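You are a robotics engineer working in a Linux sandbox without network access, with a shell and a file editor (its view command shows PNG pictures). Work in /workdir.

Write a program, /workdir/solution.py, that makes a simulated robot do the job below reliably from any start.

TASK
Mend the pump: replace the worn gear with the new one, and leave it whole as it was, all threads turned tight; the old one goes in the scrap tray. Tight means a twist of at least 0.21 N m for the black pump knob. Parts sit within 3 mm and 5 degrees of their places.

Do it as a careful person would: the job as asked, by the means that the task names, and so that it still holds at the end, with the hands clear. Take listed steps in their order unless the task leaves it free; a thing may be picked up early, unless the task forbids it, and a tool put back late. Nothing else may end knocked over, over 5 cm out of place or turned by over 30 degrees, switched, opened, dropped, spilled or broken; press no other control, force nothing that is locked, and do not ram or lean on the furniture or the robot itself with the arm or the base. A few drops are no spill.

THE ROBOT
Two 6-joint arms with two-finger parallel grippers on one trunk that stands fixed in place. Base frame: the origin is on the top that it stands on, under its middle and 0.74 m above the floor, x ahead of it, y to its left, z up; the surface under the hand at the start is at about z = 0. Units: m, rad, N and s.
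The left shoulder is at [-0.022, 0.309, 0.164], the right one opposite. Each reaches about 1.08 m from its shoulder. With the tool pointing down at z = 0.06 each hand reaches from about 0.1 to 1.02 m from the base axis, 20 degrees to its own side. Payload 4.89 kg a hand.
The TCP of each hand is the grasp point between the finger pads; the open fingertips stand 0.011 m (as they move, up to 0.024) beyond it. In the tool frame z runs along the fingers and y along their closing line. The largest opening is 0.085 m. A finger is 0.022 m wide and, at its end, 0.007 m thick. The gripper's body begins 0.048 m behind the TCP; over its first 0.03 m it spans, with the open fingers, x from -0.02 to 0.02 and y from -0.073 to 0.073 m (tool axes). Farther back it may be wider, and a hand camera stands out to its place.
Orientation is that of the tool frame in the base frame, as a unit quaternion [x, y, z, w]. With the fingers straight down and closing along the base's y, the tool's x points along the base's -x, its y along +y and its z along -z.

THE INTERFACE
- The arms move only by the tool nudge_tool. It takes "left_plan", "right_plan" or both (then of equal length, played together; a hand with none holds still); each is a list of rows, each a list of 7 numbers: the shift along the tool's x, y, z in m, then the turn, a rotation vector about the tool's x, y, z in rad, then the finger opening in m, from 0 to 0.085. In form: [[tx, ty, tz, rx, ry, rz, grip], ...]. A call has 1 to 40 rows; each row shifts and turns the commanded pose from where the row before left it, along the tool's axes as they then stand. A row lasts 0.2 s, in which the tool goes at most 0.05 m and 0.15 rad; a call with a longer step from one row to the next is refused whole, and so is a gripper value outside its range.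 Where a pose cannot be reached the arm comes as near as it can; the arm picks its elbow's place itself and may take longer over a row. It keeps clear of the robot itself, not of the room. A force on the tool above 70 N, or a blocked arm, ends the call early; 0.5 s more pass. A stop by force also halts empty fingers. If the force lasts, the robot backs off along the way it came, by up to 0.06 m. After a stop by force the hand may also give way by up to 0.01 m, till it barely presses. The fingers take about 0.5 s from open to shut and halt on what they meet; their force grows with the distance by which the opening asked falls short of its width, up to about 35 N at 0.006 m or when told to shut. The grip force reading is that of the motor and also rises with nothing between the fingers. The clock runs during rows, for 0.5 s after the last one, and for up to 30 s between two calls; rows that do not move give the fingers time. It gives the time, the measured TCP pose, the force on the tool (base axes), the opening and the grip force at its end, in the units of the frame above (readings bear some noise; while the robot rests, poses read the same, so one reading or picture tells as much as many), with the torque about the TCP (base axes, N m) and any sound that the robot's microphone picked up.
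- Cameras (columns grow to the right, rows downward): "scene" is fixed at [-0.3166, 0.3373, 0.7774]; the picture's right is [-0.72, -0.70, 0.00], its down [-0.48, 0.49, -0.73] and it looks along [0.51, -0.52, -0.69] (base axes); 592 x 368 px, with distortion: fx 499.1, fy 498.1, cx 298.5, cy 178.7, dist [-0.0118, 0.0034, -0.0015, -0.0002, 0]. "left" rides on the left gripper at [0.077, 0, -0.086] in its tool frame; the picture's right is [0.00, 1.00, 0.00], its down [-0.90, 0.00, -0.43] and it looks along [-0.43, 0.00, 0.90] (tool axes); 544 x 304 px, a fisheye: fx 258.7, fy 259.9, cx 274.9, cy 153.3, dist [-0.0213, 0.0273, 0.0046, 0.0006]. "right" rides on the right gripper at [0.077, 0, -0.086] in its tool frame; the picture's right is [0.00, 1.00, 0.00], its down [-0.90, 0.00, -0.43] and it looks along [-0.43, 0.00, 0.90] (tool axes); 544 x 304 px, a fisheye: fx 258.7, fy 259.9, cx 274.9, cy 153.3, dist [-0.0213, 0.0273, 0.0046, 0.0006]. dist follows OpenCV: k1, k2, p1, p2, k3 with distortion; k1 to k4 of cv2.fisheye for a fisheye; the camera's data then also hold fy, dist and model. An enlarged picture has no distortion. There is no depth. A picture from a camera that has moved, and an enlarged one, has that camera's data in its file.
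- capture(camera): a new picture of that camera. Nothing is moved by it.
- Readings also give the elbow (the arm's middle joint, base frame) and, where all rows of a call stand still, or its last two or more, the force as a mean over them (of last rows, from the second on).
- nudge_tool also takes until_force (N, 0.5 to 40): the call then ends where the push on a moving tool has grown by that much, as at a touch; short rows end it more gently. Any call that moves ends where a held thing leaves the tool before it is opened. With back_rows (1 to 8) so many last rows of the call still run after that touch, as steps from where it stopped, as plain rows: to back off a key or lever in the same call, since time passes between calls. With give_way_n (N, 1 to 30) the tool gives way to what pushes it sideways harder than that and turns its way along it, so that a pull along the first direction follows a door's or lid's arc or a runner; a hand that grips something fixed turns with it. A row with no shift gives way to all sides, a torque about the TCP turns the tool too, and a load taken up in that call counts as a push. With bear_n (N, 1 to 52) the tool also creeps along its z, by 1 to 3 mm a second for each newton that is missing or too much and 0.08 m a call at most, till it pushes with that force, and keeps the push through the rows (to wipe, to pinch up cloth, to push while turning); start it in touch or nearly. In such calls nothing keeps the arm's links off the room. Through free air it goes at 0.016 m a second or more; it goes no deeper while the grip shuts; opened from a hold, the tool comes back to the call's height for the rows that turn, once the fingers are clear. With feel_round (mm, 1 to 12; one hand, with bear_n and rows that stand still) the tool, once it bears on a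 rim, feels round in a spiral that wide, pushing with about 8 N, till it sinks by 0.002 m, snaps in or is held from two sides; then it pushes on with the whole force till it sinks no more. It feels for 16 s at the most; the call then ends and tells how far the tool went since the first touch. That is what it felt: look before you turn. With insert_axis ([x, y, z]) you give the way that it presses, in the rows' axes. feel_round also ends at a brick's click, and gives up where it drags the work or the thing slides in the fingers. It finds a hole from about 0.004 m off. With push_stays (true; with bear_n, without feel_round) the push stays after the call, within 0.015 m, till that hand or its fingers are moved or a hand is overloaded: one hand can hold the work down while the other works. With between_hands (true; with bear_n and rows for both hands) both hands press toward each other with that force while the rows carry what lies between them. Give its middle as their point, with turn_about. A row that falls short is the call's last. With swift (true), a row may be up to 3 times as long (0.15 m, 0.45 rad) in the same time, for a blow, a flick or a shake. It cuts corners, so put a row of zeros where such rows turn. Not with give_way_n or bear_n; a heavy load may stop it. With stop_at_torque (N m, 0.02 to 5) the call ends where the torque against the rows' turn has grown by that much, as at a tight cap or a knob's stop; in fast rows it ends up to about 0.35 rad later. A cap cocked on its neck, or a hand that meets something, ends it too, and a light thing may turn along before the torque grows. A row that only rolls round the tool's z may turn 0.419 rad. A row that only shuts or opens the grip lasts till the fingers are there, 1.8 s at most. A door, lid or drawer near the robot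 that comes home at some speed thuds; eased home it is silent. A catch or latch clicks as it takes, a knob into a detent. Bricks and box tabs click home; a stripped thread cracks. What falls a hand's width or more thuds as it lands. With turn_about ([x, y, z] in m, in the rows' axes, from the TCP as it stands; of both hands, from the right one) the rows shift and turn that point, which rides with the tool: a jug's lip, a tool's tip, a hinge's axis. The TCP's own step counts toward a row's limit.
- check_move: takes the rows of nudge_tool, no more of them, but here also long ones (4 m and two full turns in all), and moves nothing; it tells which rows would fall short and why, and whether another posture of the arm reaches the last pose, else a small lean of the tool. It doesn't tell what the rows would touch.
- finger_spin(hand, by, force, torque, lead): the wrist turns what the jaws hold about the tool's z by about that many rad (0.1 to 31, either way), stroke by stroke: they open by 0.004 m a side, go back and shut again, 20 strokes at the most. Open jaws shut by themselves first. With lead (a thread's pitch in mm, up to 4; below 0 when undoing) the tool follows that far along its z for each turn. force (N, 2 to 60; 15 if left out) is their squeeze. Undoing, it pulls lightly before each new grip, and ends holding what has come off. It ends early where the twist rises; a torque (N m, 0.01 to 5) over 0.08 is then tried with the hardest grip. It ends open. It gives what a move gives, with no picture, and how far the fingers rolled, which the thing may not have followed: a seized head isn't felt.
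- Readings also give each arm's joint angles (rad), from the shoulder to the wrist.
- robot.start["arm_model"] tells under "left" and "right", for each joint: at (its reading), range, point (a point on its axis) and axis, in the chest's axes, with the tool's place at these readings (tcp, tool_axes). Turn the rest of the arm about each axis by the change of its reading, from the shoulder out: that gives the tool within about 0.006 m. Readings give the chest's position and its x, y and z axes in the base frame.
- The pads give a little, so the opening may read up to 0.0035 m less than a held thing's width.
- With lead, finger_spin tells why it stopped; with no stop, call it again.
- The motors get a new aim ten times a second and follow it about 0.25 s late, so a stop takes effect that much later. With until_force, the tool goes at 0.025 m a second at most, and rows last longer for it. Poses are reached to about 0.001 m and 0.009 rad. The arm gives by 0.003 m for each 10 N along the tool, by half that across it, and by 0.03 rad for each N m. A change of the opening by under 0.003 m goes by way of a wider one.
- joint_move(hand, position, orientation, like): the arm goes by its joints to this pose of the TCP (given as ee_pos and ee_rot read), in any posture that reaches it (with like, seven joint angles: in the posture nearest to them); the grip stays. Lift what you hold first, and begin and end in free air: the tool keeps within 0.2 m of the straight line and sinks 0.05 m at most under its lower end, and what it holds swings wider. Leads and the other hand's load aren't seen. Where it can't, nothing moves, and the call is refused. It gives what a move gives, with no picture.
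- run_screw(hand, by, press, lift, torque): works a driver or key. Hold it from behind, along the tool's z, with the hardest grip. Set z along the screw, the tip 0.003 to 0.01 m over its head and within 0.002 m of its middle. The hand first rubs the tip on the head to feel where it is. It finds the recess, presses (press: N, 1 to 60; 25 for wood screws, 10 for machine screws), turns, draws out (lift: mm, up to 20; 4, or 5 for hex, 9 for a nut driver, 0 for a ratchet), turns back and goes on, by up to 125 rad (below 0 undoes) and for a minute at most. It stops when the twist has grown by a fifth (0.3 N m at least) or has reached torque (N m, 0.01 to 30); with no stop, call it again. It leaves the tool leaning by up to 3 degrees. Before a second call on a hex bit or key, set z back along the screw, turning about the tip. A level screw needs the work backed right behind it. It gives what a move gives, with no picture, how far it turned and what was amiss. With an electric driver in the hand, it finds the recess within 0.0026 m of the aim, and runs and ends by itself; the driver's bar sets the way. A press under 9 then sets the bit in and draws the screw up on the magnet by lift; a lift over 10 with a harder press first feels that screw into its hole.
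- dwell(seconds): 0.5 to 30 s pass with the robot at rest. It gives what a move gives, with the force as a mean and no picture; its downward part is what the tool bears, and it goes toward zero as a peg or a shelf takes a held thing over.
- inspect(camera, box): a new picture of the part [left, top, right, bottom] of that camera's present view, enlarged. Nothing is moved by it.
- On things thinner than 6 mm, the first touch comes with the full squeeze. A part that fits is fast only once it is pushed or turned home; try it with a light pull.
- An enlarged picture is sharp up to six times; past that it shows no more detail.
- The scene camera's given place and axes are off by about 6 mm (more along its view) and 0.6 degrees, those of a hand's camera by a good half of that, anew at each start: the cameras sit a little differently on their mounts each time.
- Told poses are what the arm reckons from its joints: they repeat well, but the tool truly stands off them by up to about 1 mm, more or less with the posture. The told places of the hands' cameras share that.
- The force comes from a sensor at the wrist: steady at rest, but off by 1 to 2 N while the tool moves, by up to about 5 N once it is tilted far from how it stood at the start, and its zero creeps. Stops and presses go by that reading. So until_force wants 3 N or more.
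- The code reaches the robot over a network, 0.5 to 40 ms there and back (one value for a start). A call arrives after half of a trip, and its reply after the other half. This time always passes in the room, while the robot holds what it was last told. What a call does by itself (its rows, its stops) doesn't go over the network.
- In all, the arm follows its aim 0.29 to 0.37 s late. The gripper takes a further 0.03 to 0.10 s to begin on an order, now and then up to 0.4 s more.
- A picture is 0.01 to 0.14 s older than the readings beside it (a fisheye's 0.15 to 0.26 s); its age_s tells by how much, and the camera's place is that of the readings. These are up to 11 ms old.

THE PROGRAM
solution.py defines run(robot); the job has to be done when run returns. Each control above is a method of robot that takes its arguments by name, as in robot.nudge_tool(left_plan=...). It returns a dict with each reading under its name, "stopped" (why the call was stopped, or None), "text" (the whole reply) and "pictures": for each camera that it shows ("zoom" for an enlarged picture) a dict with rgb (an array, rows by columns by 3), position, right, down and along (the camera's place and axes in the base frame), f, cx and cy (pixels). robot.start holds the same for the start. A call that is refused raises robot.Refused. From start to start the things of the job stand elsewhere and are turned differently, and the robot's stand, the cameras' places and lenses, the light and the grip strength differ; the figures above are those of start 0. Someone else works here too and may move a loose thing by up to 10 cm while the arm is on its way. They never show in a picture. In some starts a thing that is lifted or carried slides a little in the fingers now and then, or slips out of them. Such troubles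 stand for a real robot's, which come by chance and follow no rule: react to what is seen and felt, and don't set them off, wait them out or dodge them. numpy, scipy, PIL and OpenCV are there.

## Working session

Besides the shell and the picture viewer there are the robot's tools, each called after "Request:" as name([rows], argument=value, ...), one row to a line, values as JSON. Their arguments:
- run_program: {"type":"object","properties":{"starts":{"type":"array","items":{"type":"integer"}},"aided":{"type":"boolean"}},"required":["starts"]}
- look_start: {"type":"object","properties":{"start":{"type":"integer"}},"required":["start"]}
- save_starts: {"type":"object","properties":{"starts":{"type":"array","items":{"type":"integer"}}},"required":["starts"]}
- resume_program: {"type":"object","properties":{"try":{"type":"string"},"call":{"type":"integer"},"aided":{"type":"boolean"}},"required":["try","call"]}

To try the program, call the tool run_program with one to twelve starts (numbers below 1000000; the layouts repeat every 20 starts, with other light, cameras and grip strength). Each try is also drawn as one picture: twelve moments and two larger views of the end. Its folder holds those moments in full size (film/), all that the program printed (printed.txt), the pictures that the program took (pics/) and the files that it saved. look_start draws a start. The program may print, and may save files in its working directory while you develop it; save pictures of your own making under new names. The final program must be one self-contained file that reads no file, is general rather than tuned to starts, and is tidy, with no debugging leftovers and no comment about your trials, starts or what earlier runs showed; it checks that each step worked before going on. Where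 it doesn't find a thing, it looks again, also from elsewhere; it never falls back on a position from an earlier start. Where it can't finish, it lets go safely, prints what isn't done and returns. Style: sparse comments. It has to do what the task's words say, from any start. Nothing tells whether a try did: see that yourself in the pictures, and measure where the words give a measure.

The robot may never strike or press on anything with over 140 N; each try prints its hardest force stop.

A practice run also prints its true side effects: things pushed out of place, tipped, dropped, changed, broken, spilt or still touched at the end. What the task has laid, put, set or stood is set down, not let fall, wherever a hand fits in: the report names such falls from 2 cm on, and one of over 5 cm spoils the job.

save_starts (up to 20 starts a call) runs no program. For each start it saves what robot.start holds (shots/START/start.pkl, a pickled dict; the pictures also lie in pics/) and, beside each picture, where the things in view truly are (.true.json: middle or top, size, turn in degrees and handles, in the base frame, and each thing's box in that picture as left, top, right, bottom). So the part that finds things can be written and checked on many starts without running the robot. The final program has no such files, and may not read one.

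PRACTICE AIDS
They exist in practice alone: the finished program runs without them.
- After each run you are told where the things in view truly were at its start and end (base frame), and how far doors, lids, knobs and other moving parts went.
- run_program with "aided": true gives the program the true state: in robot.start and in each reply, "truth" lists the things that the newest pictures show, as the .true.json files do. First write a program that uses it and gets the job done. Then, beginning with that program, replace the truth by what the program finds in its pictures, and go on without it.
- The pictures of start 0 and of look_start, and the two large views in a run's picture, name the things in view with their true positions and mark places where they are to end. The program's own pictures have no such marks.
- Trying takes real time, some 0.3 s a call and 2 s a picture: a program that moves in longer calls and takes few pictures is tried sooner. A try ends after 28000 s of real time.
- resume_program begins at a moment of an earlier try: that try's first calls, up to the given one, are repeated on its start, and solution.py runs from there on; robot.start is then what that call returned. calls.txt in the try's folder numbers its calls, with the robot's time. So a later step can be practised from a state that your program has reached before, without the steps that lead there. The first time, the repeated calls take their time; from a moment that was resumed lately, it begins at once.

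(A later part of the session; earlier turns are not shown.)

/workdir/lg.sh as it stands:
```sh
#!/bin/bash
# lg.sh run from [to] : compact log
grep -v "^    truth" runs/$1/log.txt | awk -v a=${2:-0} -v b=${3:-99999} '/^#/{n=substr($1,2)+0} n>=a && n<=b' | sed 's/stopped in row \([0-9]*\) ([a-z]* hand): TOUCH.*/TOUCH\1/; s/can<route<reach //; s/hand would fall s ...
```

Request:
run_program(starts=[20,21,22,23,24,25,26,27,28,29,30,31])

```text
start 20: the program ran to its end; ended at 561 s after 293 calls; force stops 0; side effects: none; picture: runs/017_start20/film.png
truly, at the start (base frame, m): new gear middle [0.193, -0.345, 0.018], turned 46.0 degrees; white pump cover middle [0.23, -0.12, 0.058], turned -90.0 degrees; black pump knob middle [0.23, -0.069, 0.082], turned -90.0 degrees; black pump knob middle [0.23, -0.171, 0.082], turned -90.0 degrees; scrap tray top [0.23, 0.15, 0.004], turned -87.0 degrees; leaflet middle [0.416, -0.117, 0.133], turned -90.0 degrees; scrap tray middle [0.23, 0.15, 0.014], turned -87.0 degrees
truly, at the end (base frame, m): new gear middle [0.23, -0.136, 0.048], turned 72.0 degrees; white pump cover middle [0.231, -0.12, 0.058], turned -90.0 degrees; black pump knob middle [0.23, -0.069, 0.081], turned -39.0 degrees; black pump knob middle [0.23, -0.171, 0.081], turned 0.0 degrees; worn gear middle [0.223, 0.149, 0.022], turned -72.0 degrees; scrap tray top [0.23, 0.15, 0.004], turned -87.0 degrees; leaflet middle [0.416, -0.117, 0.133], turned -90.0 degrees; scrap tray middle [0.23, 0.15, 0.014], turned -87.0 degrees
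The pump is mended.
calls 293 robot s 561 real s 776

start 21: the program ran to its end; ended at 727 s after 368 calls; force stops 0; side effects: none; picture: runs/017_start21/film.png
truly, at the start (base frame, m): new gear middle [0.224, -0.227, 0.018], turned -68.0 degrees; white pump cover middle [0.23, -0.02, 0.058], turned -90.0 degrees; black pump knob middle [0.23, 0.031, 0.082], turned -90.0 degrees; black pump knob middle [0.23, -0.071, 0.082], turned -90.0 degrees; scrap tray top [0.23, 0.25, 0.004], turned -87.0 degrees; leaflet middle [0.455, -0.152, 0.133], turned -101.0 degrees; grease carton middle [0.56, 0.41, 0.02], turned -82.0 degrees
truly, at the end (base frame, m): new gear middle [0.23, -0.036, 0.048], turned -72.0 degrees; white pump cover middle [0.231, -0.02, 0.058], turned -90.0 degrees; black pump knob middle [0.23, 0.031, 0.081], turned 51.0 degrees; black pump knob middle [0.23, -0.071, 0.081], turned 112.0 degrees; worn gear middle [0.232, 0.251, 0.022], turned -72.0 degrees; scrap tray top [0.23, 0.25, 0.004], turned -87.0 degrees; leaflet middle [0.455, -0.152, 0.133], turned -101.0 degrees; scrap tray middle [0.23, 0.25, 0.014], turned -87.0 degrees
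SLIP knob #71 [ 200.7 -139.5   18.4] y-128.3 t0.3
SLIP cover #203 [203.4  74.5  78.3] y29.8 t0.2
The pump is mended.
calls 368 robot s 727 real s 1045

start 22: the program ran to its end; ended at 548 s after 277 calls; force stops 0; side effects: none; picture: runs/017_start22/film.png
truly, at the start (base frame, m): new gear middle [0.231, -0.189, 0.018], turned -20.0 degrees; white pump cover middle [0.23, -0.02, 0.058], turned -90.0 degrees; black pump knob middle [0.23, 0.031, 0.082], turned -90.0 degrees; black pump knob middle [0.23, -0.071, 0.082], turned -90.0 degrees; scrap tray top [0.23, 0.25, 0.004], turned -87.0 degrees; leaflet middle [0.494, 0.088, 0.133], turned -102.0 degrees; grease carton middle [0.56, 0.41, 0.02], turned -82.0 degrees
truly, at the end (base frame, m): new gear middle [0.23, -0.036, 0.048], turned -36.0 degrees; white pump cover middle [0.231, -0.02, 0.058], turned -90.0 degrees; black pump knob middle [0.23, 0.031, 0.081], turned 50.0 degrees; black pump knob middle [0.23, -0.071, 0.081], turned 97.0 degrees; worn gear middle [0.228, 0.248, 0.022], turned -72.0 degrees; scrap tray top [0.23, 0.25, 0.004], turned -87.0 degrees; leaflet middle [0.494, 0.088, 0.133], turned -102.0 degrees; scrap tray middle [0.23, 0.25, 0.014], turned -87.0 degrees
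The pump is mended.
calls 277 robot s 548 real s 752

start 23: the program ran to its end; ended at 544 s after 277 calls; force stops 0; side effects: none; picture: runs/017_start23/film.png
truly, at the start (base frame, m): new gear middle [0.109, -0.188, 0.018], turned 152.0 degrees; white pump cover middle [0.23, -0.07, 0.058], turned -90.0 degrees; black pump knob middle [0.23, -0.019, 0.082], turned -90.0 degrees; black pump knob middle [0.23, -0.121, 0.082], turned -90.0 degrees; scrap tray top [0.23, 0.2, 0.004], turned -87.0 degrees; leaflet middle [0.481, -0.047, 0.133], turned -72.0 degrees; grease carton middle [0.56, 0.36, 0.02], turned -82.0 degrees; scrap tray middle [0.23, 0.2, 0.014], turned -87.0 degrees
truly, at the end (base frame, m): new gear middle [0.23, -0.086, 0.048], turned 144.0 degrees; white pump cover middle [0.23, -0.07, 0.058], turned -90.0 degrees; black pump knob middle [0.23, -0.019, 0.081], turned 51.0 degrees; black pump knob middle [0.23, -0.121, 0.081], turned 5.0 degrees; worn gear middle [0.229, 0.197, 0.022], turned -73.0 degrees; scrap tray top [0.23, 0.2, 0.004], turned -87.0 degrees; leaflet middle [0.481, -0.047, 0.133], turned -72.0 degrees; scrap tray middle [0.23, 0.2, 0.014], turned -87.0 degrees
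The pump is mended.
calls 277 robot s 544 real s 762

start 24: the program ran to its end; ended at 586 s after 336 calls; force stops 0; side effects: none; picture: runs/017_start24/film.png
truly, at the start (base frame, m): new gear middle [0.239, -0.313, 0.018], turned 118.0 degrees; white pump cover middle [0.28, -0.12, 0.058], turned -90.0 degrees; black pump knob middle [0.28, -0.069, 0.082], turned -90.0 degrees; black pump knob middle [0.28, -0.171, 0.082], turned -90.0 degrees; scrap tray top [0.28, 0.15, 0.004], turned -87.0 degrees; leaflet middle [0.573, -0.081, 0.133], turned -79.0 degrees; grease carton middle [0.61, 0.31, 0.02], turned -82.0 degrees; scrap tray middle [0.28, 0.15, 0.014], turned -87.0 degrees
truly, at the end (base frame, m): new gear middle [0.28, -0.136, 0.048], turned 108.0 degrees; white pump cover middle [0.28, -0.119, 0.058], turned -90.0 degrees; black pump knob middle [0.28, -0.069, 0.081], turned 50.0 degrees; black pump knob middle [0.28, -0.171, 0.081], turned -11.0 degrees; worn gear middle [0.283, 0.148, 0.022], turned -72.0 degrees; scrap tray top [0.28, 0.15, 0.004], turned -87.0 degrees; leaflet middle [0.573, -0.081, 0.133], turned -79.0 degrees; scrap tray middle [0.28, 0.15, 0.014], turned -87.0 degrees
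The pump is mended.
calls 336 robot s 586 real s 822

start 25: the program ran to its end; ended at 622 s after 415 calls; force stops 0; side effects: none; picture: runs/017_start25/film.png
truly, at the start (base frame, m): new gear middle [0.222, -0.271, 0.018], turned -138.0 degrees; white pump cover middle [0.18, -0.02, 0.058], turned -90.0 degrees; black pump knob middle [0.18, 0.031, 0.082], turned -90.0 degrees; black pump knob middle [0.18, -0.071, 0.082], turned -90.0 degrees; scrap tray top [0.18, 0.25, 0.004], turned -87.0 degrees; leaflet middle [0.421, 0.088, 0.133], turned -83.0 degrees; grease carton middle [0.51, 0.41, 0.02], turned -82.0 degrees
truly, at the end (base frame, m): steel drive gear middle [0.18, -0.004, 0.048], turned -90.0 degrees; new gear middle [0.18, -0.036, 0.048], turned -36.0 degrees; white pump cover middle [0.18, -0.02, 0.058], turned -90.0 degrees; black pump knob middle [0.18, 0.031, 0.081], turned 50.0 degrees; black pump knob middle [0.18, -0.071, 0.081], turned 50.0 degrees; worn gear middle [0.179, 0.25, 0.022], turned -103.0 degrees; scrap tray top [0.18, 0.25, 0.004], turned -87.0 degrees; leaflet middle [0.421, 0.088, 0.133], turned -83.0 degrees; scrap tray middle [0.18, 0.25, 0.014], turned -87.0 degrees
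The pump is mended.
calls 415 robot s 622 real s 868

start 26: the program ran to its end; ended at 571 s after 352 calls; force stops 0; side effects: none; picture: runs/017_start26/film.png
truly, at the start (base frame, m): new gear middle [0.258, -0.205, 0.018], turned -94.0 degrees; white pump cover middle [0.18, -0.02, 0.058], turned -90.0 degrees; black pump knob middle [0.18, 0.031, 0.082], turned -90.0 degrees; black pump knob middle [0.18, -0.071, 0.082], turned -90.0 degrees; scrap tray top [0.18, 0.25, 0.004], turned -87.0 degrees; leaflet middle [0.486, -0.032, 0.133], turned -84.0 degrees; grease carton middle [0.51, 0.41, 0.02], turned -82.0 degrees
truly, at the end (base frame, m): steel drive gear middle [0.18, -0.004, 0.048], turned -90.0 degrees; white pump cover middle [0.181, -0.02, 0.058], turned -90.0 degrees; black pump knob middle [0.18, 0.031, 0.081], turned 45.0 degrees; black pump knob middle [0.18, -0.071, 0.081], turned 49.0 degrees; worn gear middle [0.179, 0.247, 0.022], turned -103.0 degrees; scrap tray top [0.18, 0.25, 0.004], turned -87.0 degrees; leaflet middle [0.486, -0.032, 0.133], turned -84.0 degrees; scrap tray middle [0.18, 0.25, 0.014], turned -87.0 degrees
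The pump is mended.
calls 352 robot s 571 real s 808

start 27: the program ran to its end; ended at 541 s after 275 calls; force stops 0; side effects: none; picture: runs/017_start27/film.png
truly, at the start (base frame, m): new gear middle [0.362, 0.041, 0.018], turned -108.0 degrees; white pump cover middle [0.28, 0.03, 0.058], turned -90.0 degrees; black pump knob middle [0.28, 0.081, 0.082], turned -90.0 degrees; black pump knob middle [0.28, -0.021, 0.082], turned -90.0 degrees; scrap tray top [0.283, 0.167, 0.004], turned 1.0 degrees; leaflet middle [0.55, 0.067, 0.133], turned -78.0 degrees; grease carton middle [0.61, 0.46, 0.02], turned -82.0 degrees
truly, at the end (base frame, m): new gear middle [0.28, 0.013, 0.048], turned -36.0 degrees; white pump cover middle [0.28, 0.03, 0.058], turned -90.0 degrees; black pump knob middle [0.28, 0.081, 0.081], turned 5.0 degrees; black pump knob middle [0.28, -0.021, 0.081], turned 96.0 degrees; worn gear middle [0.287, 0.171, 0.022], turned -72.0 degrees; scrap tray top [0.283, 0.167, 0.004], turned 1.0 degrees; scrap tray middle [0.283, 0.167, 0.014], turned 1.0 degrees; leaflet middle [0.55, 0.067, 0.133], turned -78.0 degrees
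The pump is mended.
calls 275 robot s 541 real s 734

start 28: the program ran to its end; ended at 572 s after 293 calls; force stops 0; side effects: none; picture: runs/017_start28/film.png
truly, at the start (base frame, m): new gear middle [0.387, -0.343, 0.018], turned 130.0 degrees; white pump cover middle [0.28, -0.12, 0.058], turned -90.0 degrees; black pump knob middle [0.28, -0.069, 0.082], turned -90.0 degrees; black pump knob middle [0.28, -0.171, 0.082], turned -90.0 degrees; scrap tray top [0.28, 0.15, 0.004], turned -87.0 degrees; leaflet middle [0.559, -0.074, 0.133], turned -94.0 degrees; grease carton middle [0.61, 0.31, 0.02], turned -82.0 degrees
truly, at the end (base frame, m): new gear middle [0.28, -0.136, 0.048], turned 144.0 degrees; white pump cover middle [0.28, -0.119, 0.058], turned -90.0 degrees; black pump knob middle [0.28, -0.069, 0.081], turned 48.0 degrees; black pump knob middle [0.28, -0.171, 0.081], turned 5.0 degrees; worn gear middle [0.277, 0.15, 0.022], turned -72.0 degrees; scrap tray top [0.28, 0.15, 0.004], turned -87.0 degrees; leaflet middle [0.559, -0.074, 0.133], turned -94.0 degrees; scrap tray middle [0.28, 0.15, 0.014], turned -87.0 degrees
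SLIP knob #110 [381.3 -87.7  20.3] y-178.1 t0.4
The pump is mended.
calls 293 robot s 572 real s 813

start 29: the program ran to its end; ended at 584 s after 296 calls; force stops 0; side effects: none; picture: runs/017_start29/film.png
truly, at the start (base frame, m): new gear middle [0.392, 0.102, 0.018], turned 52.0 degrees; white pump cover middle [0.28, 0.03, 0.058], turned -90.0 degrees; black pump knob middle [0.28, 0.081, 0.082], turned -90.0 degrees; black pump knob middle [0.28, -0.021, 0.082], turned -90.0 degrees; scrap tray top [0.28, 0.3, 0.004], turned -87.0 degrees; leaflet middle [0.586, 0.032, 0.133], turned -93.0 degrees; grease carton middle [0.61, 0.46, 0.02], turned -82.0 degrees
truly, at the end (base frame, m): new gear middle [0.28, 0.014, 0.048], turned 36.0 degrees; white pump cover middle [0.28, 0.03, 0.058], turned -90.0 degrees; black pump knob middle [0.28, 0.081, 0.081], turned 50.0 degrees; black pump knob middle [0.28, -0.021, 0.081], turned 47.0 degrees; worn gear middle [0.282, 0.298, 0.022], turned -72.0 degrees; scrap tray top [0.28, 0.3, 0.004], turned -87.0 degrees; leaflet middle [0.586, 0.032, 0.133], turned -93.0 degrees; scrap tray middle [0.28, 0.3, 0.014], turned -87.0 degrees
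The pump is mended.
calls 296 robot s 584 real s 809

start 30: the program ran to its end; ended at 541 s after 275 calls; force stops 0; side effects: none; picture: runs/017_start30/film.png
truly, at the start (base frame, m): new gear middle [0.434, -0.071, 0.018], turned -110.0 degrees; white pump cover middle [0.28, -0.07, 0.058], turned -90.0 degrees; black pump knob middle [0.28, -0.019, 0.082], turned -90.0 degrees; black pump knob middle [0.28, -0.121, 0.082], turned -90.0 degrees; scrap tray top [0.28, 0.2, 0.004], turned -87.0 degrees; grease carton middle [0.61, 0.36, 0.02], turned -82.0 degrees; leaflet middle [0.594, -0.189, 0.133], turned -85.0 degrees; scrap tray middle [0.28, 0.2, 0.014], turned -87.0 degrees
truly, at the end (base frame, m): new gear middle [0.28, -0.086, 0.048], turned -108.0 degrees; white pump cover middle [0.28, -0.07, 0.058], turned -90.0 degrees; black pump knob middle [0.28, -0.019, 0.081], turned 50.0 degrees; black pump knob middle [0.28, -0.121, 0.081], turned 46.0 degrees; worn gear middle [0.283, 0.2, 0.022], turned -72.0 degrees; scrap tray top [0.28, 0.2, 0.004], turned -87.0 degrees; scrap tray middle [0.28, 0.2, 0.014], turned -87.0 degrees; leaflet middle [0.594, -0.189, 0.133], turned -85.0 degrees
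The pump is mended.
calls 275 robot s 541 real s 739

start 31: the program ran to its end; ended at 543 s after 273 calls; force stops 0; side effects: none; picture: runs/017_start31/film.png
truly, at the start (base frame, m): new gear middle [0.353, -0.124, 0.018], turned 100.0 degrees; white pump cover middle [0.23, -0.02, 0.058], turned -90.0 degrees; black pump knob middle [0.23, 0.031, 0.082], turned -90.0 degrees; black pump knob middle [0.23, -0.071, 0.082], turned -90.0 degrees; scrap tray top [0.23, 0.25, 0.004], turned -87.0 degrees; leaflet middle [0.533, -0.008, 0.133], turned -97.0 degrees; grease carton middle [0.56, 0.41, 0.02], turned -82.0 degrees
truly, at the end (base frame, m): new gear middle [0.23, -0.036, 0.048], turned 108.0 degrees; white pump cover middle [0.231, -0.019, 0.058], turned -90.0 degrees; black pump knob middle [0.23, 0.031, 0.081], turned 50.0 degrees; black pump knob middle [0.23, -0.071, 0.081], turned 50.0 degrees; worn gear middle [0.228, 0.245, 0.022], turned -72.0 degrees; scrap tray top [0.23, 0.25, 0.004], turned -87.0 degrees; leaflet middle [0.533, -0.008, 0.133], turned -97.0 degrees; scrap tray middle [0.23, 0.25, 0.014], turned -87.0 degrees
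The pump is mended.
calls 273 robot s 543 real s 748
```

View /workdir/runs/017_start21/film.png

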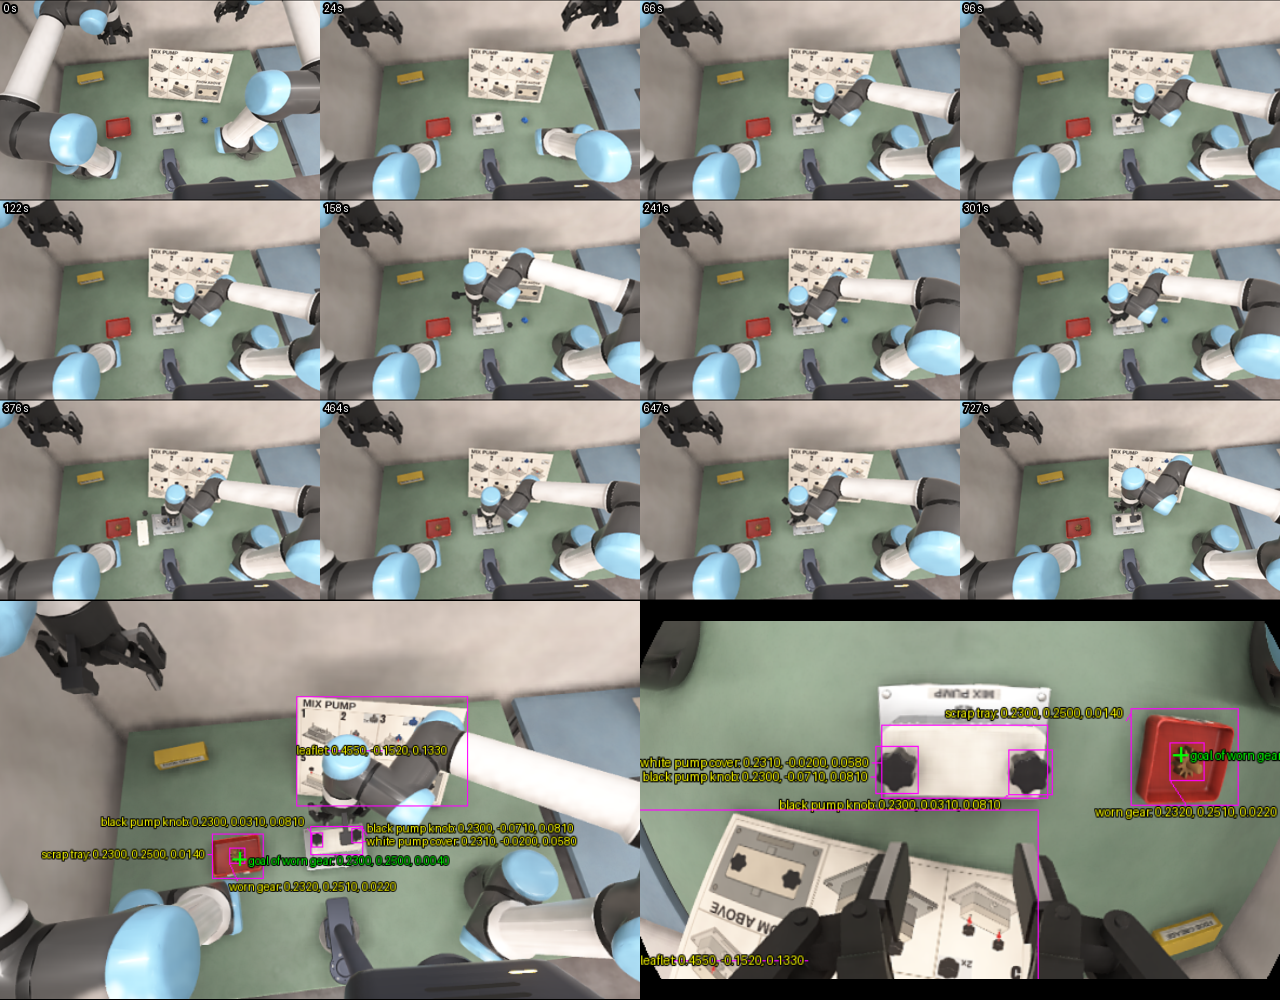

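```bash
cd /workdir && W=190 ./lg.sh 017_start21 64 106 | head -40; echo ......; W=190 ./lg.sh 017_start21 196 262 | head -70
```

```text
#67 t129 r feel<lift<unscrew | [230.1 -71.5 126.3] y-147.8 t0.3 u3.70 gap30.7 f[0.4 0.1 -0.7] tw-0.01 
#69 t138 r go<reach<set_down | [206.8 -125.2 75.4] y-53.0 t0.3 u-0.92 gap30.7 f[-0.1 0.1 0.1] tw0.01 
#70 t142 r go<reach<set_down | [200.6 -139.6 46.8] y-128.5 t0.3 u-2.24 gap0.0 f[-0.7 1.1 8.5] tw0.03 
#71 t143 r go<lose_load<play | [200.7 -139.6 47.4] y-128.3 t0.3 u-2.24 gap0.0 f[-0.1 0.3 0.2] tw0.00 stopped in row 3 (right hand): the held thing left the tool; the commanded pose is now th
#72 t144 r go<after_slip<after_slip | [200.8 -139.7 97.6] y-128.2 t0.2 u-2.24 gap0.0 f[-0.6 -0.2 -0. ] tw-0.01 
#74 t150 r go<reach<overviews | [329.5 -239.6 419.7] y0.0 t15.7 u0.00 gap85.3 f[-0.9 0.2 -0. ] tw-0.01 
#77 t152 r go<reach<overviews | [330.3 -30.1 419.8] y0.0 t25.8 u-0.00 gap85.3 f[-1.2 0.5 0.4] tw-0.03 
 spots likely_spots<locate<after_slip #78 knob [(array([72., 348., 12.]), 0.4), (array([200., -636., 12.]), 0.38), (array([244., -640., 12.]), 0.38), (array([284., -640., 12.]), 0.36), (arra
#80 t158 r go<reach<views_round | [247.6 37.9 235.3] y-99.5 t0.3 u-1.74 gap85.3 f[-0. -0.2 0.1] tw0.02 
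#83 t161 r go<reach<views_round | [132.2 -20.2 235.7] y-27.7 t0.1 u-0.48 gap85.3 f[-0.2 0. -0.2] tw0.00 
#86 t165 r go<reach<views_round | [150.5 -147.4 235.1] y43.9 t0.2 u0.77 gap85.3 f[-0.2 0.2 -0.3] tw0.00 
#89 t168 r go<reach<views_round | [278.4 -170.8 235.1] y115.6 t0.4 u2.02 gap85.3 f[-0.2 0.2 0. ] tw0.00 
 fit_freely fit_freely<examine<locate #90 knob n4 spot [230.18 -71.14 85.25] -> 0.23 [216.1 -90.3 52.9] y-155.9 t51.2 axis [-0. -0.78 0.63] mid [216.07 -102.21 62.5 ]
 true: []
#92 t188 r go<reach<overviews | [330.7 150.6 418.9] y0.0 t22.8 u0.00 gap85.3 f[-1.2 0.3 0.3] tw-0.01 
 spots likely_spots<locate<after_slip #93 knob [(array([472., -640., 12.]), 0.38), (array([252., -636., 12.]), 0.37), (array([300., -636., 12.]), 0.37), (array([344., -636., 12.]), 0.37), (a
#95 t194 r go<reach<views_round | [236.2 -29.9 162.1] y-105.4 t0.2 u-1.84 gap85.3 f[-0.2 0.2 0.1] tw0.00 
#98 t197 r go<reach<views_round | [116.3 -75.3 161.7] y-33.9 t0.2 u-0.59 gap85.3 f[-0. 0.2 -0.1] tw-0.02 
#101 t200 r go<reach<views_round | [120.9 -203.5 162. ] y37.8 t0.3 u0.66 gap85.3 f[-0.4 -0.2 0. ] tw0.01 
#104 t204 r go<reach<views_round | [244.8 -240.1 161.9] y109.6 t0.0 u1.91 gap85.3 f[-0.2 -0. -0.1] tw0.01 
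 fit_freely fit_freely<examine<locate #105 knob n4 spot [208. -136. 12.] -> 0.94 [204.5 -138.4 -0.5] y-101.2 t1.4 axis [-0.02 0.01 1. ] mid [204.2 -138.31 14.74]
 true: []
......
#196 t390 r go<grasp<pick | [190.1 120.1 64.8] y0.5 t0.1 u0.01 gap70.1 f[-0.3 -0.2 0.4] tw0.02 
#197 t392 r feel<grasp<pick | [190.4 120.2 25.2] y-0.1 t0.1 u-0.00 gap70.1 f[0.1 0.3 0.4] tw0.01 
#198 t394 r go<grasp<pick | [190.4 120.2 25.2] y-0.1 t0.1 u-0.00 gap70.1 f[0. 0. 0.5] tw0.00 
#199 t396 r set_grip<grasp<pick | [190.3 120.1 25.4] y-0.0 t0.1 u0.00 gap56.1 f[-0.3 -0.4 1.2] tw0.03 
#200 t397 r feel<lift<pick | [190.3 119.8 36.9] y-0.0 t0.1 u0.00 gap56.1 f[-0.3 0.2 -2.6] tw-0.01 
#202 t399 r go<reach<seat | [203.4 74.2 104.2] y29.7 t0.0 u0.52 gap0.0 f[-0.4 0.1 0.4] tw0.01 stopped in row 10 (right hand): the held thing left the tool; the commanded pose is now the meas
#203 t401 r go<lose_load<play | [203.3 74.4 103.7] y29.5 t0.1 u0.52 gap0.0 f[-0.3 0. 0.3] tw0.01 
#204 t402 r go<after_slip<after_slip | [202.9 73.9 153.6] y29.5 t0.1 u0.52 gap0.0 f[-0.5 -0. 0.2] tw-0.02 
#206 t406 r go<reach<overviews | [328. -241.9 418.5] y-0.2 t16.2 u-0.00 gap85.3 f[-0.9 0.4 0.4] tw0.01 
#207 t407 r go<reach<overviews | [329.8 -240.4 420.2] y-0.2 t16.2 u-0.00 gap85.3 f[-1. 0.6 0.1] tw-0.02 
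#210 t410 r go<reach<overviews | [330. -30.5 420.2] y-0.4 t25.5 u-0.01 gap85.3 f[-1.3 0.9 0.8] tw-0.01 
 spots likely_spots<locate<after_slip #211 cover [(array([188., 100., 24.]), 0.58), (array([536., 568., 96.]), 0.25), (array([584., 56., 12.]), 0.2)]
#213 t415 r go<reach<views_round | [173. 208.1 175.6] y-81.2 t0.4 u-1.42 gap85.3 f[-0. 0.3 0.3] tw0.00 
#214 t416 r go<reach<views_round | [173. 208.4 174.5] y-81.2 t0.4 u-1.42 gap85.3 f[-0.2 0.1 0.4] tw0.00 
 no right row 2, 3 (row 2: the arm would meet the other arm; short by 0.11 m and 1.065 rad;
#218 t423 r go<reach<views_round | [79.7 117.7 174.6] y-9.8 t0.2 u-0.17 gap85.3 f[-0.4 0.7 0.2] tw-0.01 
#221 t426 r go<reach<views_round | [136.2 2.8 174.5] y62.0 t0.3 u1.08 gap85.3 f[-0. 0.2 0.2] tw0.00 
#224 t429 r go<reach<views_round | [264.4 20.3 174.9] y133.6 t0.3 u2.33 gap85.3 f[-0.3 0.2 0.3] tw0.00 
 fit_freely fit_freely<examine<locate #225 cover n4 spot [188. 100. 24.] -> 0.82 [193.5 105.7 -0.3] y-172.9 t0.4 axis [0. -0. 1.] mid [193.56 105.68 11.74]
 true: []
#227 t446 r go<reach<hover_over | [194.2 105.9 87.5] y7.1 t0.4 u0.12 gap65.1 f[0.2 0.2 0. ] tw0.00 
 match look<pick<fetch #228 cover 0.88 [193.6 105.7 0. ] y6.0 t0.0
 refine look<pick<fetch #228 cover 0.58 [194.2 106.1 0. ] y7.0 t0.0
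#229 t447 r go<grasp<pick | [194.3 105.8 65.7] y7.1 t0.4 u0.12 gap65.1 f[-0.1 0.1 0.3] tw0.00 
#230 t450 r feel<grasp<pick | [194.3 106.2 24.7] y7.1 t0.4 u0.12 gap65.1 f[-0.1 0.2 0.5] tw0.00 
#231 t451 r go<grasp<pick | [194.4 106.3 24.9] y7.1 t0.4 u0.12 gap65.1 f[-0.1 0. 0.4] tw0.01 
#232 t453 r set_grip<grasp<pick | [194.3 106.3 24.9] y7.1 t0.0 u0.12 gap56.1 f[-0. -0.3 0.9] tw-0.02 
#233 t454 r feel<lift<pick | [194.4 106.3 37.3] y7.1 t0.1 u0.12 gap56.1 f[0.4 -0.2 2.2] tw-0.05 
#235 t459 r go<reach<seat | [230.3 -19.8 123.7] y90.0 t0.3 u1.57 gap56.1 f[0.1 0.3 -2.2] tw0.00 
 refine look_at_load<seat<fit #236 cover 0.19 [-0.1 -0.7 -26.6] y-3.0 t0.0
 refine look_at_load<seat<fit #236 cover 0.23 [-0.2 -0.5 -30.8] y0.1 t0.0
 refine look_at_load<seat<fit #236 cover 0.57 [-0.2 0. -37.2] y0.1 t0.0
 refine look_at_load<seat<fit #236 cover 0.34 [0.9 -0.9 -28.5] y-1.1 t5.5
 refine look_at_load<seat<fit #236 cover 0.57 [-0.6 0.8 -31.7] y1.2 t2.0
 refine look_at_load<seat<fit #236 cover 0.78 [-1.4 0.1 -34.7] y0.0 t1.9
#237 t461 r go<seat<fit | [230.3 -18.7 123.9] y90.0 t0.3 u1.57 gap56.1 f[0.1 0.2 -2.3] tw0.01 
#238 t464 r feel<seat<fit | [230.7 -18.3 83.2] y90.0 t0.1 u1.57 gap56.1 f[0.1 0. -1.4] tw0.00 TOUCH10
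#239 t465 r set_grip<release<fit_cover | [230.6 -18.3 83.2] y90.0 t0.3 u1.57 gap65.7 f[0. 0.2 0.1] tw0.00 
#240 t466 r go<release<fit_cover | [230.4 -18.4 133.1] y90.0 t0.1 u1.57 gap65.7 f[-0.1 -0.1 0.2] tw-0.02 
#242 t469 r go<reach<hover_over | [204.8 -138.4 91.4] y90.0 t0.1 u1.57 gap51.5 f[0.2 0.3 0.2] tw0.02 
 match look<pick<fetch #243 knob 0.88 [204.2 -138.3 0. ] y20.0 t0.0
 refine look<pick<fetch #243 knob 0.95 [204. -138.2 -0. ] y19.9 t0.0
#244 t471 r go<grasp<pick | [204.3 -138.3 69.3] y90.0 t0.1 u1.57 gap51.5 f[0.4 0.1 0.5] tw0.00 
#245 t473 r feel<grasp<pick | [204.1 -137.8 28.3] y90.0 t0.1 u1.57 gap51.5 f[0.2 0.2 0.6] tw0.01 
#246 t474 r go<grasp<pick | [204.1 -137.8 28.3] y90.0 t0.1 u1.57 gap51.5 f[0.2 -0. 0.5] tw0.00 
#247 t476 r set_grip<grasp<pick | [204.1 -137.8 28.3] y90.0 t0.1 u1.57 gap0.0 f[0.2 -0. 0.5] tw0.00 
#248 t477 r set_grip<grasp<pick | [204.1 -137.8 28.3] y90.0 t0.1 u1.57 gap52.7 f[0.1 -0. 0.5] tw0.00 
#249 t479 r go<grasp<pick | [204.5 -137.7 69. ] y90.0 t0.1 u1.57 gap52.7 f[-0.2 0. 0. ] tw-0.02 
#251 t483 r go<reach<overviews | [330.6 -239.7 419. ] y0.3 t16.2 u0.01 gap85.3 f[-0.6 0.3 0.2] tw-0.02 
#254 t486 r go<reach<overviews | [330.2 -29.7 419.5] y0.1 t25.9 u0.00 gap85.3 f[-1.2 0.8 0.9] tw-0.02 
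 spots likely_spots<locate<pick #255 knob [(array([108., -120., 12.]), 0.54), (array([72., 348., 12.]), 0.4), (array([248., -636., 12.]), 0.39), (array([204., -636., 12.]), 0.38), (array([46
#257 t491 r go<reach<views_round | [104.9 -9.9 162. ] y-88.5 t0.2 u-1.55 gap85.3 f[0.3 0.2 0.3] tw0.00 
 no right row 2, 3 (row 2: the arm would meet the robot's body; short by 0.059 m and 0.576 
#261 t497 r go<reach<views_round | [3.7 -88.8 162. ] y-16.6 t0.2 u-0.29 gap85.3 f[-0.4 0.2 0. ] tw0.00 
```

Request:
run_program(starts=[32,33,34,35,36,37,38,39,140,153,176,195])

```text
start 32: the program ran to its end; ended at 576 s after 291 calls; force stops 0; side effects: none; picture: runs/018_start32/film.png
truly, at the start (base frame, m): new gear middle [0.169, -0.278, 0.018], turned -114.0 degrees; white pump cover middle [0.28, -0.12, 0.058], turned -90.0 degrees; black pump knob middle [0.28, -0.069, 0.082], turned -90.0 degrees; black pump knob middle [0.28, -0.171, 0.082], turned -90.0 degrees; scrap tray top [0.28, 0.15, 0.004], turned -87.0 degrees; leaflet middle [0.505, -0.048, 0.133], turned -104.0 degrees; scrap tray middle [0.28, 0.15, 0.014], turned -87.0 degrees
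truly, at the end (base frame, m): new gear middle [0.28, -0.136, 0.048], turned -72.0 degrees; white pump cover middle [0.28, -0.119, 0.058], turned -90.0 degrees; black pump knob middle [0.28, -0.069, 0.081], turned 4.0 degrees; black pump knob middle [0.28, -0.171, 0.081], turned 48.0 degrees; worn gear middle [0.281, 0.147, 0.022], turned -72.0 degrees; scrap tray top [0.28, 0.15, 0.004], turned -87.0 degrees; leaflet middle [0.505, -0.048, 0.133], turned -104.0 degrees; scrap tray middle [0.28, 0.15, 0.014], turned -87.0 degrees
The pump is mended.
calls 291 robot s 576 real s 764

start 33: the program ran to its end; ended at 628 s after 330 calls; force stops 0; side effects: none; picture: runs/018_start33/film.png
truly, at the start (base frame, m): new gear middle [0.186, 0.133, 0.018], turned 172.0 degrees; white pump cover middle [0.28, 0.08, 0.058], turned -90.0 degrees; black pump knob middle [0.28, 0.131, 0.082], turned -90.0 degrees; black pump knob middle [0.28, 0.029, 0.082], turned -90.0 degrees; scrap tray top [0.28, 0.35, 0.004], turned -87.0 degrees; leaflet middle [0.564, 0.191, 0.133], turned -83.0 degrees; grease carton middle [0.61, 0.51, 0.02], turned -82.0 degrees
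truly, at the end (base frame, m): new gear middle [0.28, 0.064, 0.048], turned 180.0 degrees; white pump cover middle [0.28, 0.08, 0.058], turned -90.0 degrees; black pump knob middle [0.28, 0.131, 0.081], turned 47.0 degrees; black pump knob middle [0.28, 0.029, 0.081], turned 48.0 degrees; worn gear middle [0.281, 0.353, 0.022], turned -72.0 degrees; scrap tray top [0.28, 0.35, 0.004], turned -87.0 degrees; leaflet middle [0.564, 0.191, 0.133], turned -83.0 degrees; scrap tray middle [0.28, 0.35, 0.014], turned -87.0 degrees
SLIP cover #171 [282.2  -7.   98. ] y34.9 t0.5
The pump is mended.
calls 330 robot s 628 real s 842

start 34: the program ran to its end; ended at 609 s after 336 calls; force stops 0; side effects: none; picture: runs/018_start34/film.png
truly, at the start (base frame, m): new gear middle [0.19, -0.051, 0.018], turned 46.0 degrees; white pump cover middle [0.18, 0.08, 0.058], turned -90.0 degrees; black pump knob middle [0.18, 0.131, 0.082], turned -90.0 degrees; black pump knob middle [0.18, 0.029, 0.082], turned -90.0 degrees; scrap tray top [0.18, 0.35, 0.004], turned -87.0 degrees; grease carton middle [0.51, 0.51, 0.02], turned -82.0 degrees
truly, at the end (base frame, m): steel drive gear middle [0.18, 0.096, 0.048], turned -90.0 degrees; new gear middle [0.18, 0.064, 0.048], turned 108.0 degrees; white pump cover middle [0.18, 0.08, 0.058], turned -90.0 degrees; black pump knob middle [0.18, 0.131, 0.081], turned -44.0 degrees; black pump knob middle [0.18, 0.029, 0.081], turned 84.0 degrees; worn gear middle [0.176, 0.349, 0.022], turned -147.0 degrees; scrap tray top [0.18, 0.35, 0.004], turned -87.0 degrees; leaflet middle [0.396, 0.138, 0.133], turned -82.0 degrees; scrap tray middle [0.18, 0.35, 0.014], turned -87.0 degrees
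The pump is mended.
calls 336 robot s 609 real s 814

start 35: the program ran to its end; ended at 668 s after 344 calls; force stops 0; side effects: none; picture: runs/018_start35/film.png
truly, at the start (base frame, m): new gear middle [0.186, -0.201, 0.018], turned -5.0 degrees; white pump cover middle [0.18, 0.03, 0.058], turned -90.0 degrees; black pump knob middle [0.18, 0.081, 0.082], turned -90.0 degrees; black pump knob middle [0.18, -0.021, 0.082], turned -90.0 degrees; scrap tray top [0.18, 0.3, 0.004], turned -87.0 degrees; grease carton middle [0.51, 0.46, 0.02], turned -82.0 degrees; leaflet middle [0.369, 0.094, 0.133], turned -95.0 degrees; scrap tray middle [0.18, 0.3, 0.014], turned -87.0 degrees
truly, at the end (base frame, m): steel drive gear middle [0.18, 0.046, 0.048], turned -90.0 degrees; white pump cover middle [0.18, 0.03, 0.058], turned -90.0 degrees; black pump knob middle [0.18, 0.081, 0.081], turned -44.0 degrees; black pump knob middle [0.18, -0.021, 0.081], turned 5.0 degrees; worn gear middle [0.178, 0.298, 0.022], turned -132.0 degrees; scrap tray top [0.18, 0.3, 0.004], turned -87.0 degrees; leaflet middle [0.369, 0.094, 0.133], turned -95.0 degrees; scrap tray middle [0.18, 0.3, 0.014], turned -87.0 degrees
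The pump is mended.
calls 344 robot s 668 real s 916

start 36: the program ran to its end; ended at 742 s after 429 calls; force stops 0; side effects: none; picture: runs/018_start36/film.png
truly, at the start (base frame, m): new gear middle [0.105, -0.262, 0.018], turned -103.0 degrees; white pump cover middle [0.13, -0.07, 0.058], turned -90.0 degrees; black pump knob middle [0.13, -0.019, 0.082], turned -90.0 degrees; black pump knob middle [0.13, -0.121, 0.082], turned -90.0 degrees; scrap tray top [0.13, 0.2, 0.004], turned -87.0 degrees; leaflet middle [0.427, -0.139, 0.133], turned -80.0 degrees
truly, at the end (base frame, m): steel drive gear middle [0.13, -0.054, 0.048], turned -90.0 degrees; white pump cover middle [0.13, -0.07, 0.058], turned -90.0 degrees; black pump knob middle [0.13, -0.019, 0.081], turned 91.0 degrees; black pump knob middle [0.13, -0.121, 0.081], turned 48.0 degrees; worn gear middle [0.127, 0.199, 0.022], turned -68.0 degrees; scrap tray top [0.13, 0.2, 0.004], turned -87.0 degrees; leaflet middle [0.427, -0.139, 0.133], turned -80.0 degrees; scrap tray middle [0.13, 0.2, 0.014], turned -87.0 degrees
The pump is mended.
calls 429 robot s 742 real s 1077

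start 37: the program ran to its end; ended at 550 s after 275 calls; force stops 0; side effects: none; picture: runs/018_start37/film.png
truly, at the start (base frame, m): new gear middle [0.134, -0.151, 0.018], turned 104.0 degrees; white pump cover middle [0.23, -0.07, 0.058], turned -90.0 degrees; black pump knob middle [0.23, -0.019, 0.082], turned -90.0 degrees; black pump knob middle [0.23, -0.121, 0.082], turned -90.0 degrees; scrap tray top [0.23, 0.2, 0.004], turned -87.0 degrees; leaflet middle [0.491, -0.082, 0.133], turned -90.0 degrees; grease carton middle [0.56, 0.36, 0.02], turned -82.0 degrees
truly, at the end (base frame, m): new gear middle [0.23, -0.086, 0.048], turned 108.0 degrees; white pump cover middle [0.23, -0.07, 0.058], turned -90.0 degrees; black pump knob middle [0.23, -0.019, 0.081], turned 50.0 degrees; black pump knob middle [0.23, -0.121, 0.081], turned 49.0 degrees; worn gear middle [0.226, 0.198, 0.022], turned -72.0 degrees; scrap tray top [0.23, 0.2, 0.004], turned -87.0 degrees; leaflet middle [0.491, -0.082, 0.133], turned -90.0 degrees; scrap tray middle [0.23, 0.2, 0.014], turned -87.0 degrees
The pump is mended.
calls 275 robot s 550 real s 729

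start 38: the program ran to its end; ended at 546 s after 275 calls; force stops 0; side effects: none; picture: runs/018_start38/film.png
truly, at the start (base frame, m): new gear middle [0.285, -0.284, 0.018], turned -171.0 degrees; white pump cover middle [0.23, -0.12, 0.058], turned -90.0 degrees; black pump knob middle [0.23, -0.069, 0.082], turned -90.0 degrees; black pump knob middle [0.23, -0.171, 0.082], turned -90.0 degrees; scrap tray top [0.23, 0.15, 0.004], turned -87.0 degrees; leaflet middle [0.504, -0.109, 0.133], turned -89.0 degrees; scrap tray middle [0.23, 0.15, 0.014], turned -87.0 degrees
truly, at the end (base frame, m): new gear middle [0.23, -0.136, 0.048], turned -180.0 degrees; white pump cover middle [0.231, -0.12, 0.058], turned -90.0 degrees; black pump knob middle [0.23, -0.069, 0.081], turned 48.0 degrees; black pump knob middle [0.23, -0.171, 0.081], turned 83.0 degrees; worn gear middle [0.223, 0.148, 0.022], turned -72.0 degrees; scrap tray top [0.23, 0.15, 0.004], turned -87.0 degrees; leaflet middle [0.504, -0.109, 0.133], turned -89.0 degrees; scrap tray middle [0.23, 0.15, 0.014], turned -87.0 degrees
The pump is mended.
calls 275 robot s 546 real s 720

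start 39: the program ran to its end; ended at 588 s after 304 calls; force stops 0; side effects: none; picture: runs/018_start39/film.png
truly, at the start (base frame, m): new gear middle [0.251, -0.108, 0.018], turned 75.0 degrees; white pump cover middle [0.23, 0.08, 0.058], turned -90.0 degrees; black pump knob middle [0.23, 0.131, 0.082], turned -90.0 degrees; black pump knob middle [0.23, 0.029, 0.082], turned -90.0 degrees; scrap tray top [0.23, 0.35, 0.004], turned -87.0 degrees; leaflet middle [0.432, 0.024, 0.133], turned -89.0 degrees; grease carton middle [0.56, 0.51, 0.02], turned -82.0 degrees
truly, at the end (base frame, m): steel drive gear middle [0.23, 0.096, 0.048], turned -90.0 degrees; new gear middle [0.23, 0.064, 0.048], turned -180.0 degrees; white pump cover middle [0.23, 0.079, 0.058], turned -90.0 degrees; black pump knob middle [0.23, 0.131, 0.081], turned 48.0 degrees; black pump knob middle [0.23, 0.029, 0.081], turned -39.0 degrees; worn gear middle [0.227, 0.347, 0.022], turned -72.0 degrees; scrap tray top [0.23, 0.35, 0.004], turned -87.0 degrees; leaflet middle [0.432, 0.024, 0.133], turned -89.0 degrees; scrap tray middle [0.23, 0.35, 0.014], turned -87.0 degrees
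The pump is mended.
calls 304 robot s 588 real s 759

start 140: the program ran to its end; ended at 627 s after 313 calls; force stops 0; side effects: none; picture: runs/018_start140/film.png
truly, at the start (base frame, m): new gear middle [0.193, -0.345, 0.018], turned 46.0 degrees; white pump cover middle [0.23, -0.12, 0.058], turned -90.0 degrees; black pump knob middle [0.23, -0.069, 0.082], turned -90.0 degrees; black pump knob middle [0.23, -0.171, 0.082], turned -90.0 degrees; scrap tray top [0.23, 0.15, 0.004], turned -87.0 degrees; leaflet middle [0.416, -0.117, 0.133], turned -90.0 degrees; scrap tray middle [0.23, 0.15, 0.014], turned -87.0 degrees; grease carton middle [0.56, 0.31, 0.02], turned -82.0 degrees
truly, at the end (base frame, m): new gear middle [0.23, -0.136, 0.048], turned 72.0 degrees; white pump cover middle [0.231, -0.12, 0.058], turned -90.0 degrees; black pump knob middle [0.23, -0.069, 0.081], turned -40.0 degrees; black pump knob middle [0.23, -0.171, 0.081], turned 4.0 degrees; worn gear middle [0.228, 0.15, 0.022], turned -73.0 degrees; scrap tray top [0.23, 0.15, 0.004], turned -87.0 degrees; leaflet middle [0.416, -0.117, 0.133], turned -90.0 degrees; scrap tray middle [0.23, 0.15, 0.014], turned -87.0 degrees
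The pump is mended.
calls 313 robot s 626 real s 882

start 153: the program ran to its end; ended at 536 s after 275 calls; force stops 0; side effects: none; picture: runs/018_start153/film.png
truly, at the start (base frame, m): new gear middle [0.186, 0.133, 0.018], turned 172.0 degrees; white pump cover middle [0.28, 0.08, 0.058], turned -90.0 degrees; black pump knob middle [0.28, 0.131, 0.082], turned -90.0 degrees; black pump knob middle [0.28, 0.029, 0.082], turned -90.0 degrees; scrap tray top [0.28, 0.35, 0.004], turned -87.0 degrees; leaflet middle [0.564, 0.191, 0.133], turned -83.0 degrees; grease carton middle [0.61, 0.51, 0.02], turned -82.0 degrees; scrap tray middle [0.28, 0.35, 0.014], turned -87.0 degrees
truly, at the end (base frame, m): new gear middle [0.28, 0.064, 0.048], turned 180.0 degrees; white pump cover middle [0.28, 0.079, 0.058], turned -90.0 degrees; black pump knob middle [0.28, 0.131, 0.081], turned 50.0 degrees; black pump knob middle [0.28, 0.029, 0.081], turned 50.0 degrees; worn gear middle [0.279, 0.355, 0.022], turned -72.0 degrees; scrap tray top [0.28, 0.35, 0.004], turned -87.0 degrees; leaflet middle [0.564, 0.191, 0.133], turned -83.0 degrees; scrap tray middle [0.28, 0.35, 0.014], turned -87.0 degrees
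The pump is mended.
calls 275 robot s 536 real s 719

start 176: the program ran to its end; ended at 640 s after 370 calls; force stops 0; side effects: none; picture: runs/018_start176/film.png
truly, at the start (base frame, m): new gear middle [0.105, -0.262, 0.018], turned -103.0 degrees; white pump cover middle [0.13, -0.07, 0.058], turned -90.0 degrees; black pump knob middle [0.13, -0.019, 0.082], turned -90.0 degrees; black pump knob middle [0.13, -0.121, 0.082], turned -90.0 degrees; scrap tray top [0.13, 0.2, 0.004], turned -87.0 degrees; leaflet middle [0.427, -0.139, 0.133], turned -80.0 degrees
truly, at the end (base frame, m): steel drive gear middle [0.13, -0.054, 0.048], turned -90.0 degrees; white pump cover middle [0.13, -0.07, 0.058], turned -90.0 degrees; black pump knob middle [0.13, -0.019, 0.081], turned 95.0 degrees; black pump knob middle [0.13, -0.121, 0.081], turned 47.0 degrees; worn gear middle [0.128, 0.199, 0.022], turned -101.0 degrees; scrap tray top [0.13, 0.2, 0.004], turned -87.0 degrees; leaflet middle [0.427, -0.139, 0.133], turned -80.0 degrees; scrap tray middle [0.13, 0.2, 0.014], turned -87.0 degrees
The pump is mended.
calls 370 robot s 640 real s 889

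start 195: the program ran to its end; ended at 593 s after 312 calls; force stops 0; side effects: none; picture: runs/018_start195/film.png
truly, at the start (base frame, m): new gear middle [0.186, -0.201, 0.018], turned -5.0 degrees; white pump cover middle [0.18, 0.03, 0.058], turned -90.0 degrees; black pump knob middle [0.18, 0.081, 0.082], turned -90.0 degrees; black pump knob middle [0.18, -0.021, 0.082], turned -90.0 degrees; scrap tray top [0.18, 0.3, 0.004], turned -87.0 degrees; grease carton middle [0.51, 0.46, 0.02], turned -82.0 degrees; leaflet middle [0.369, 0.094, 0.133], turned -95.0 degrees
truly, at the end (base frame, m): steel drive gear middle [0.18, 0.046, 0.048], turned -90.0 degrees; white pump cover middle [0.181, 0.03, 0.058], turned -90.0 degrees; black pump knob middle [0.18, 0.081, 0.081], turned -54.0 degrees; black pump knob middle [0.18, -0.021, 0.081], turned 94.0 degrees; worn gear middle [0.177, 0.3, 0.022], turned -133.0 degrees; scrap tray top [0.18, 0.3, 0.004], turned -87.0 degrees; leaflet middle [0.369, 0.094, 0.133], turned -95.0 degrees; scrap tray middle [0.18, 0.3, 0.014], turned -87.0 degrees
The pump is mended.
calls 312 robot s 593 real s 818
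```

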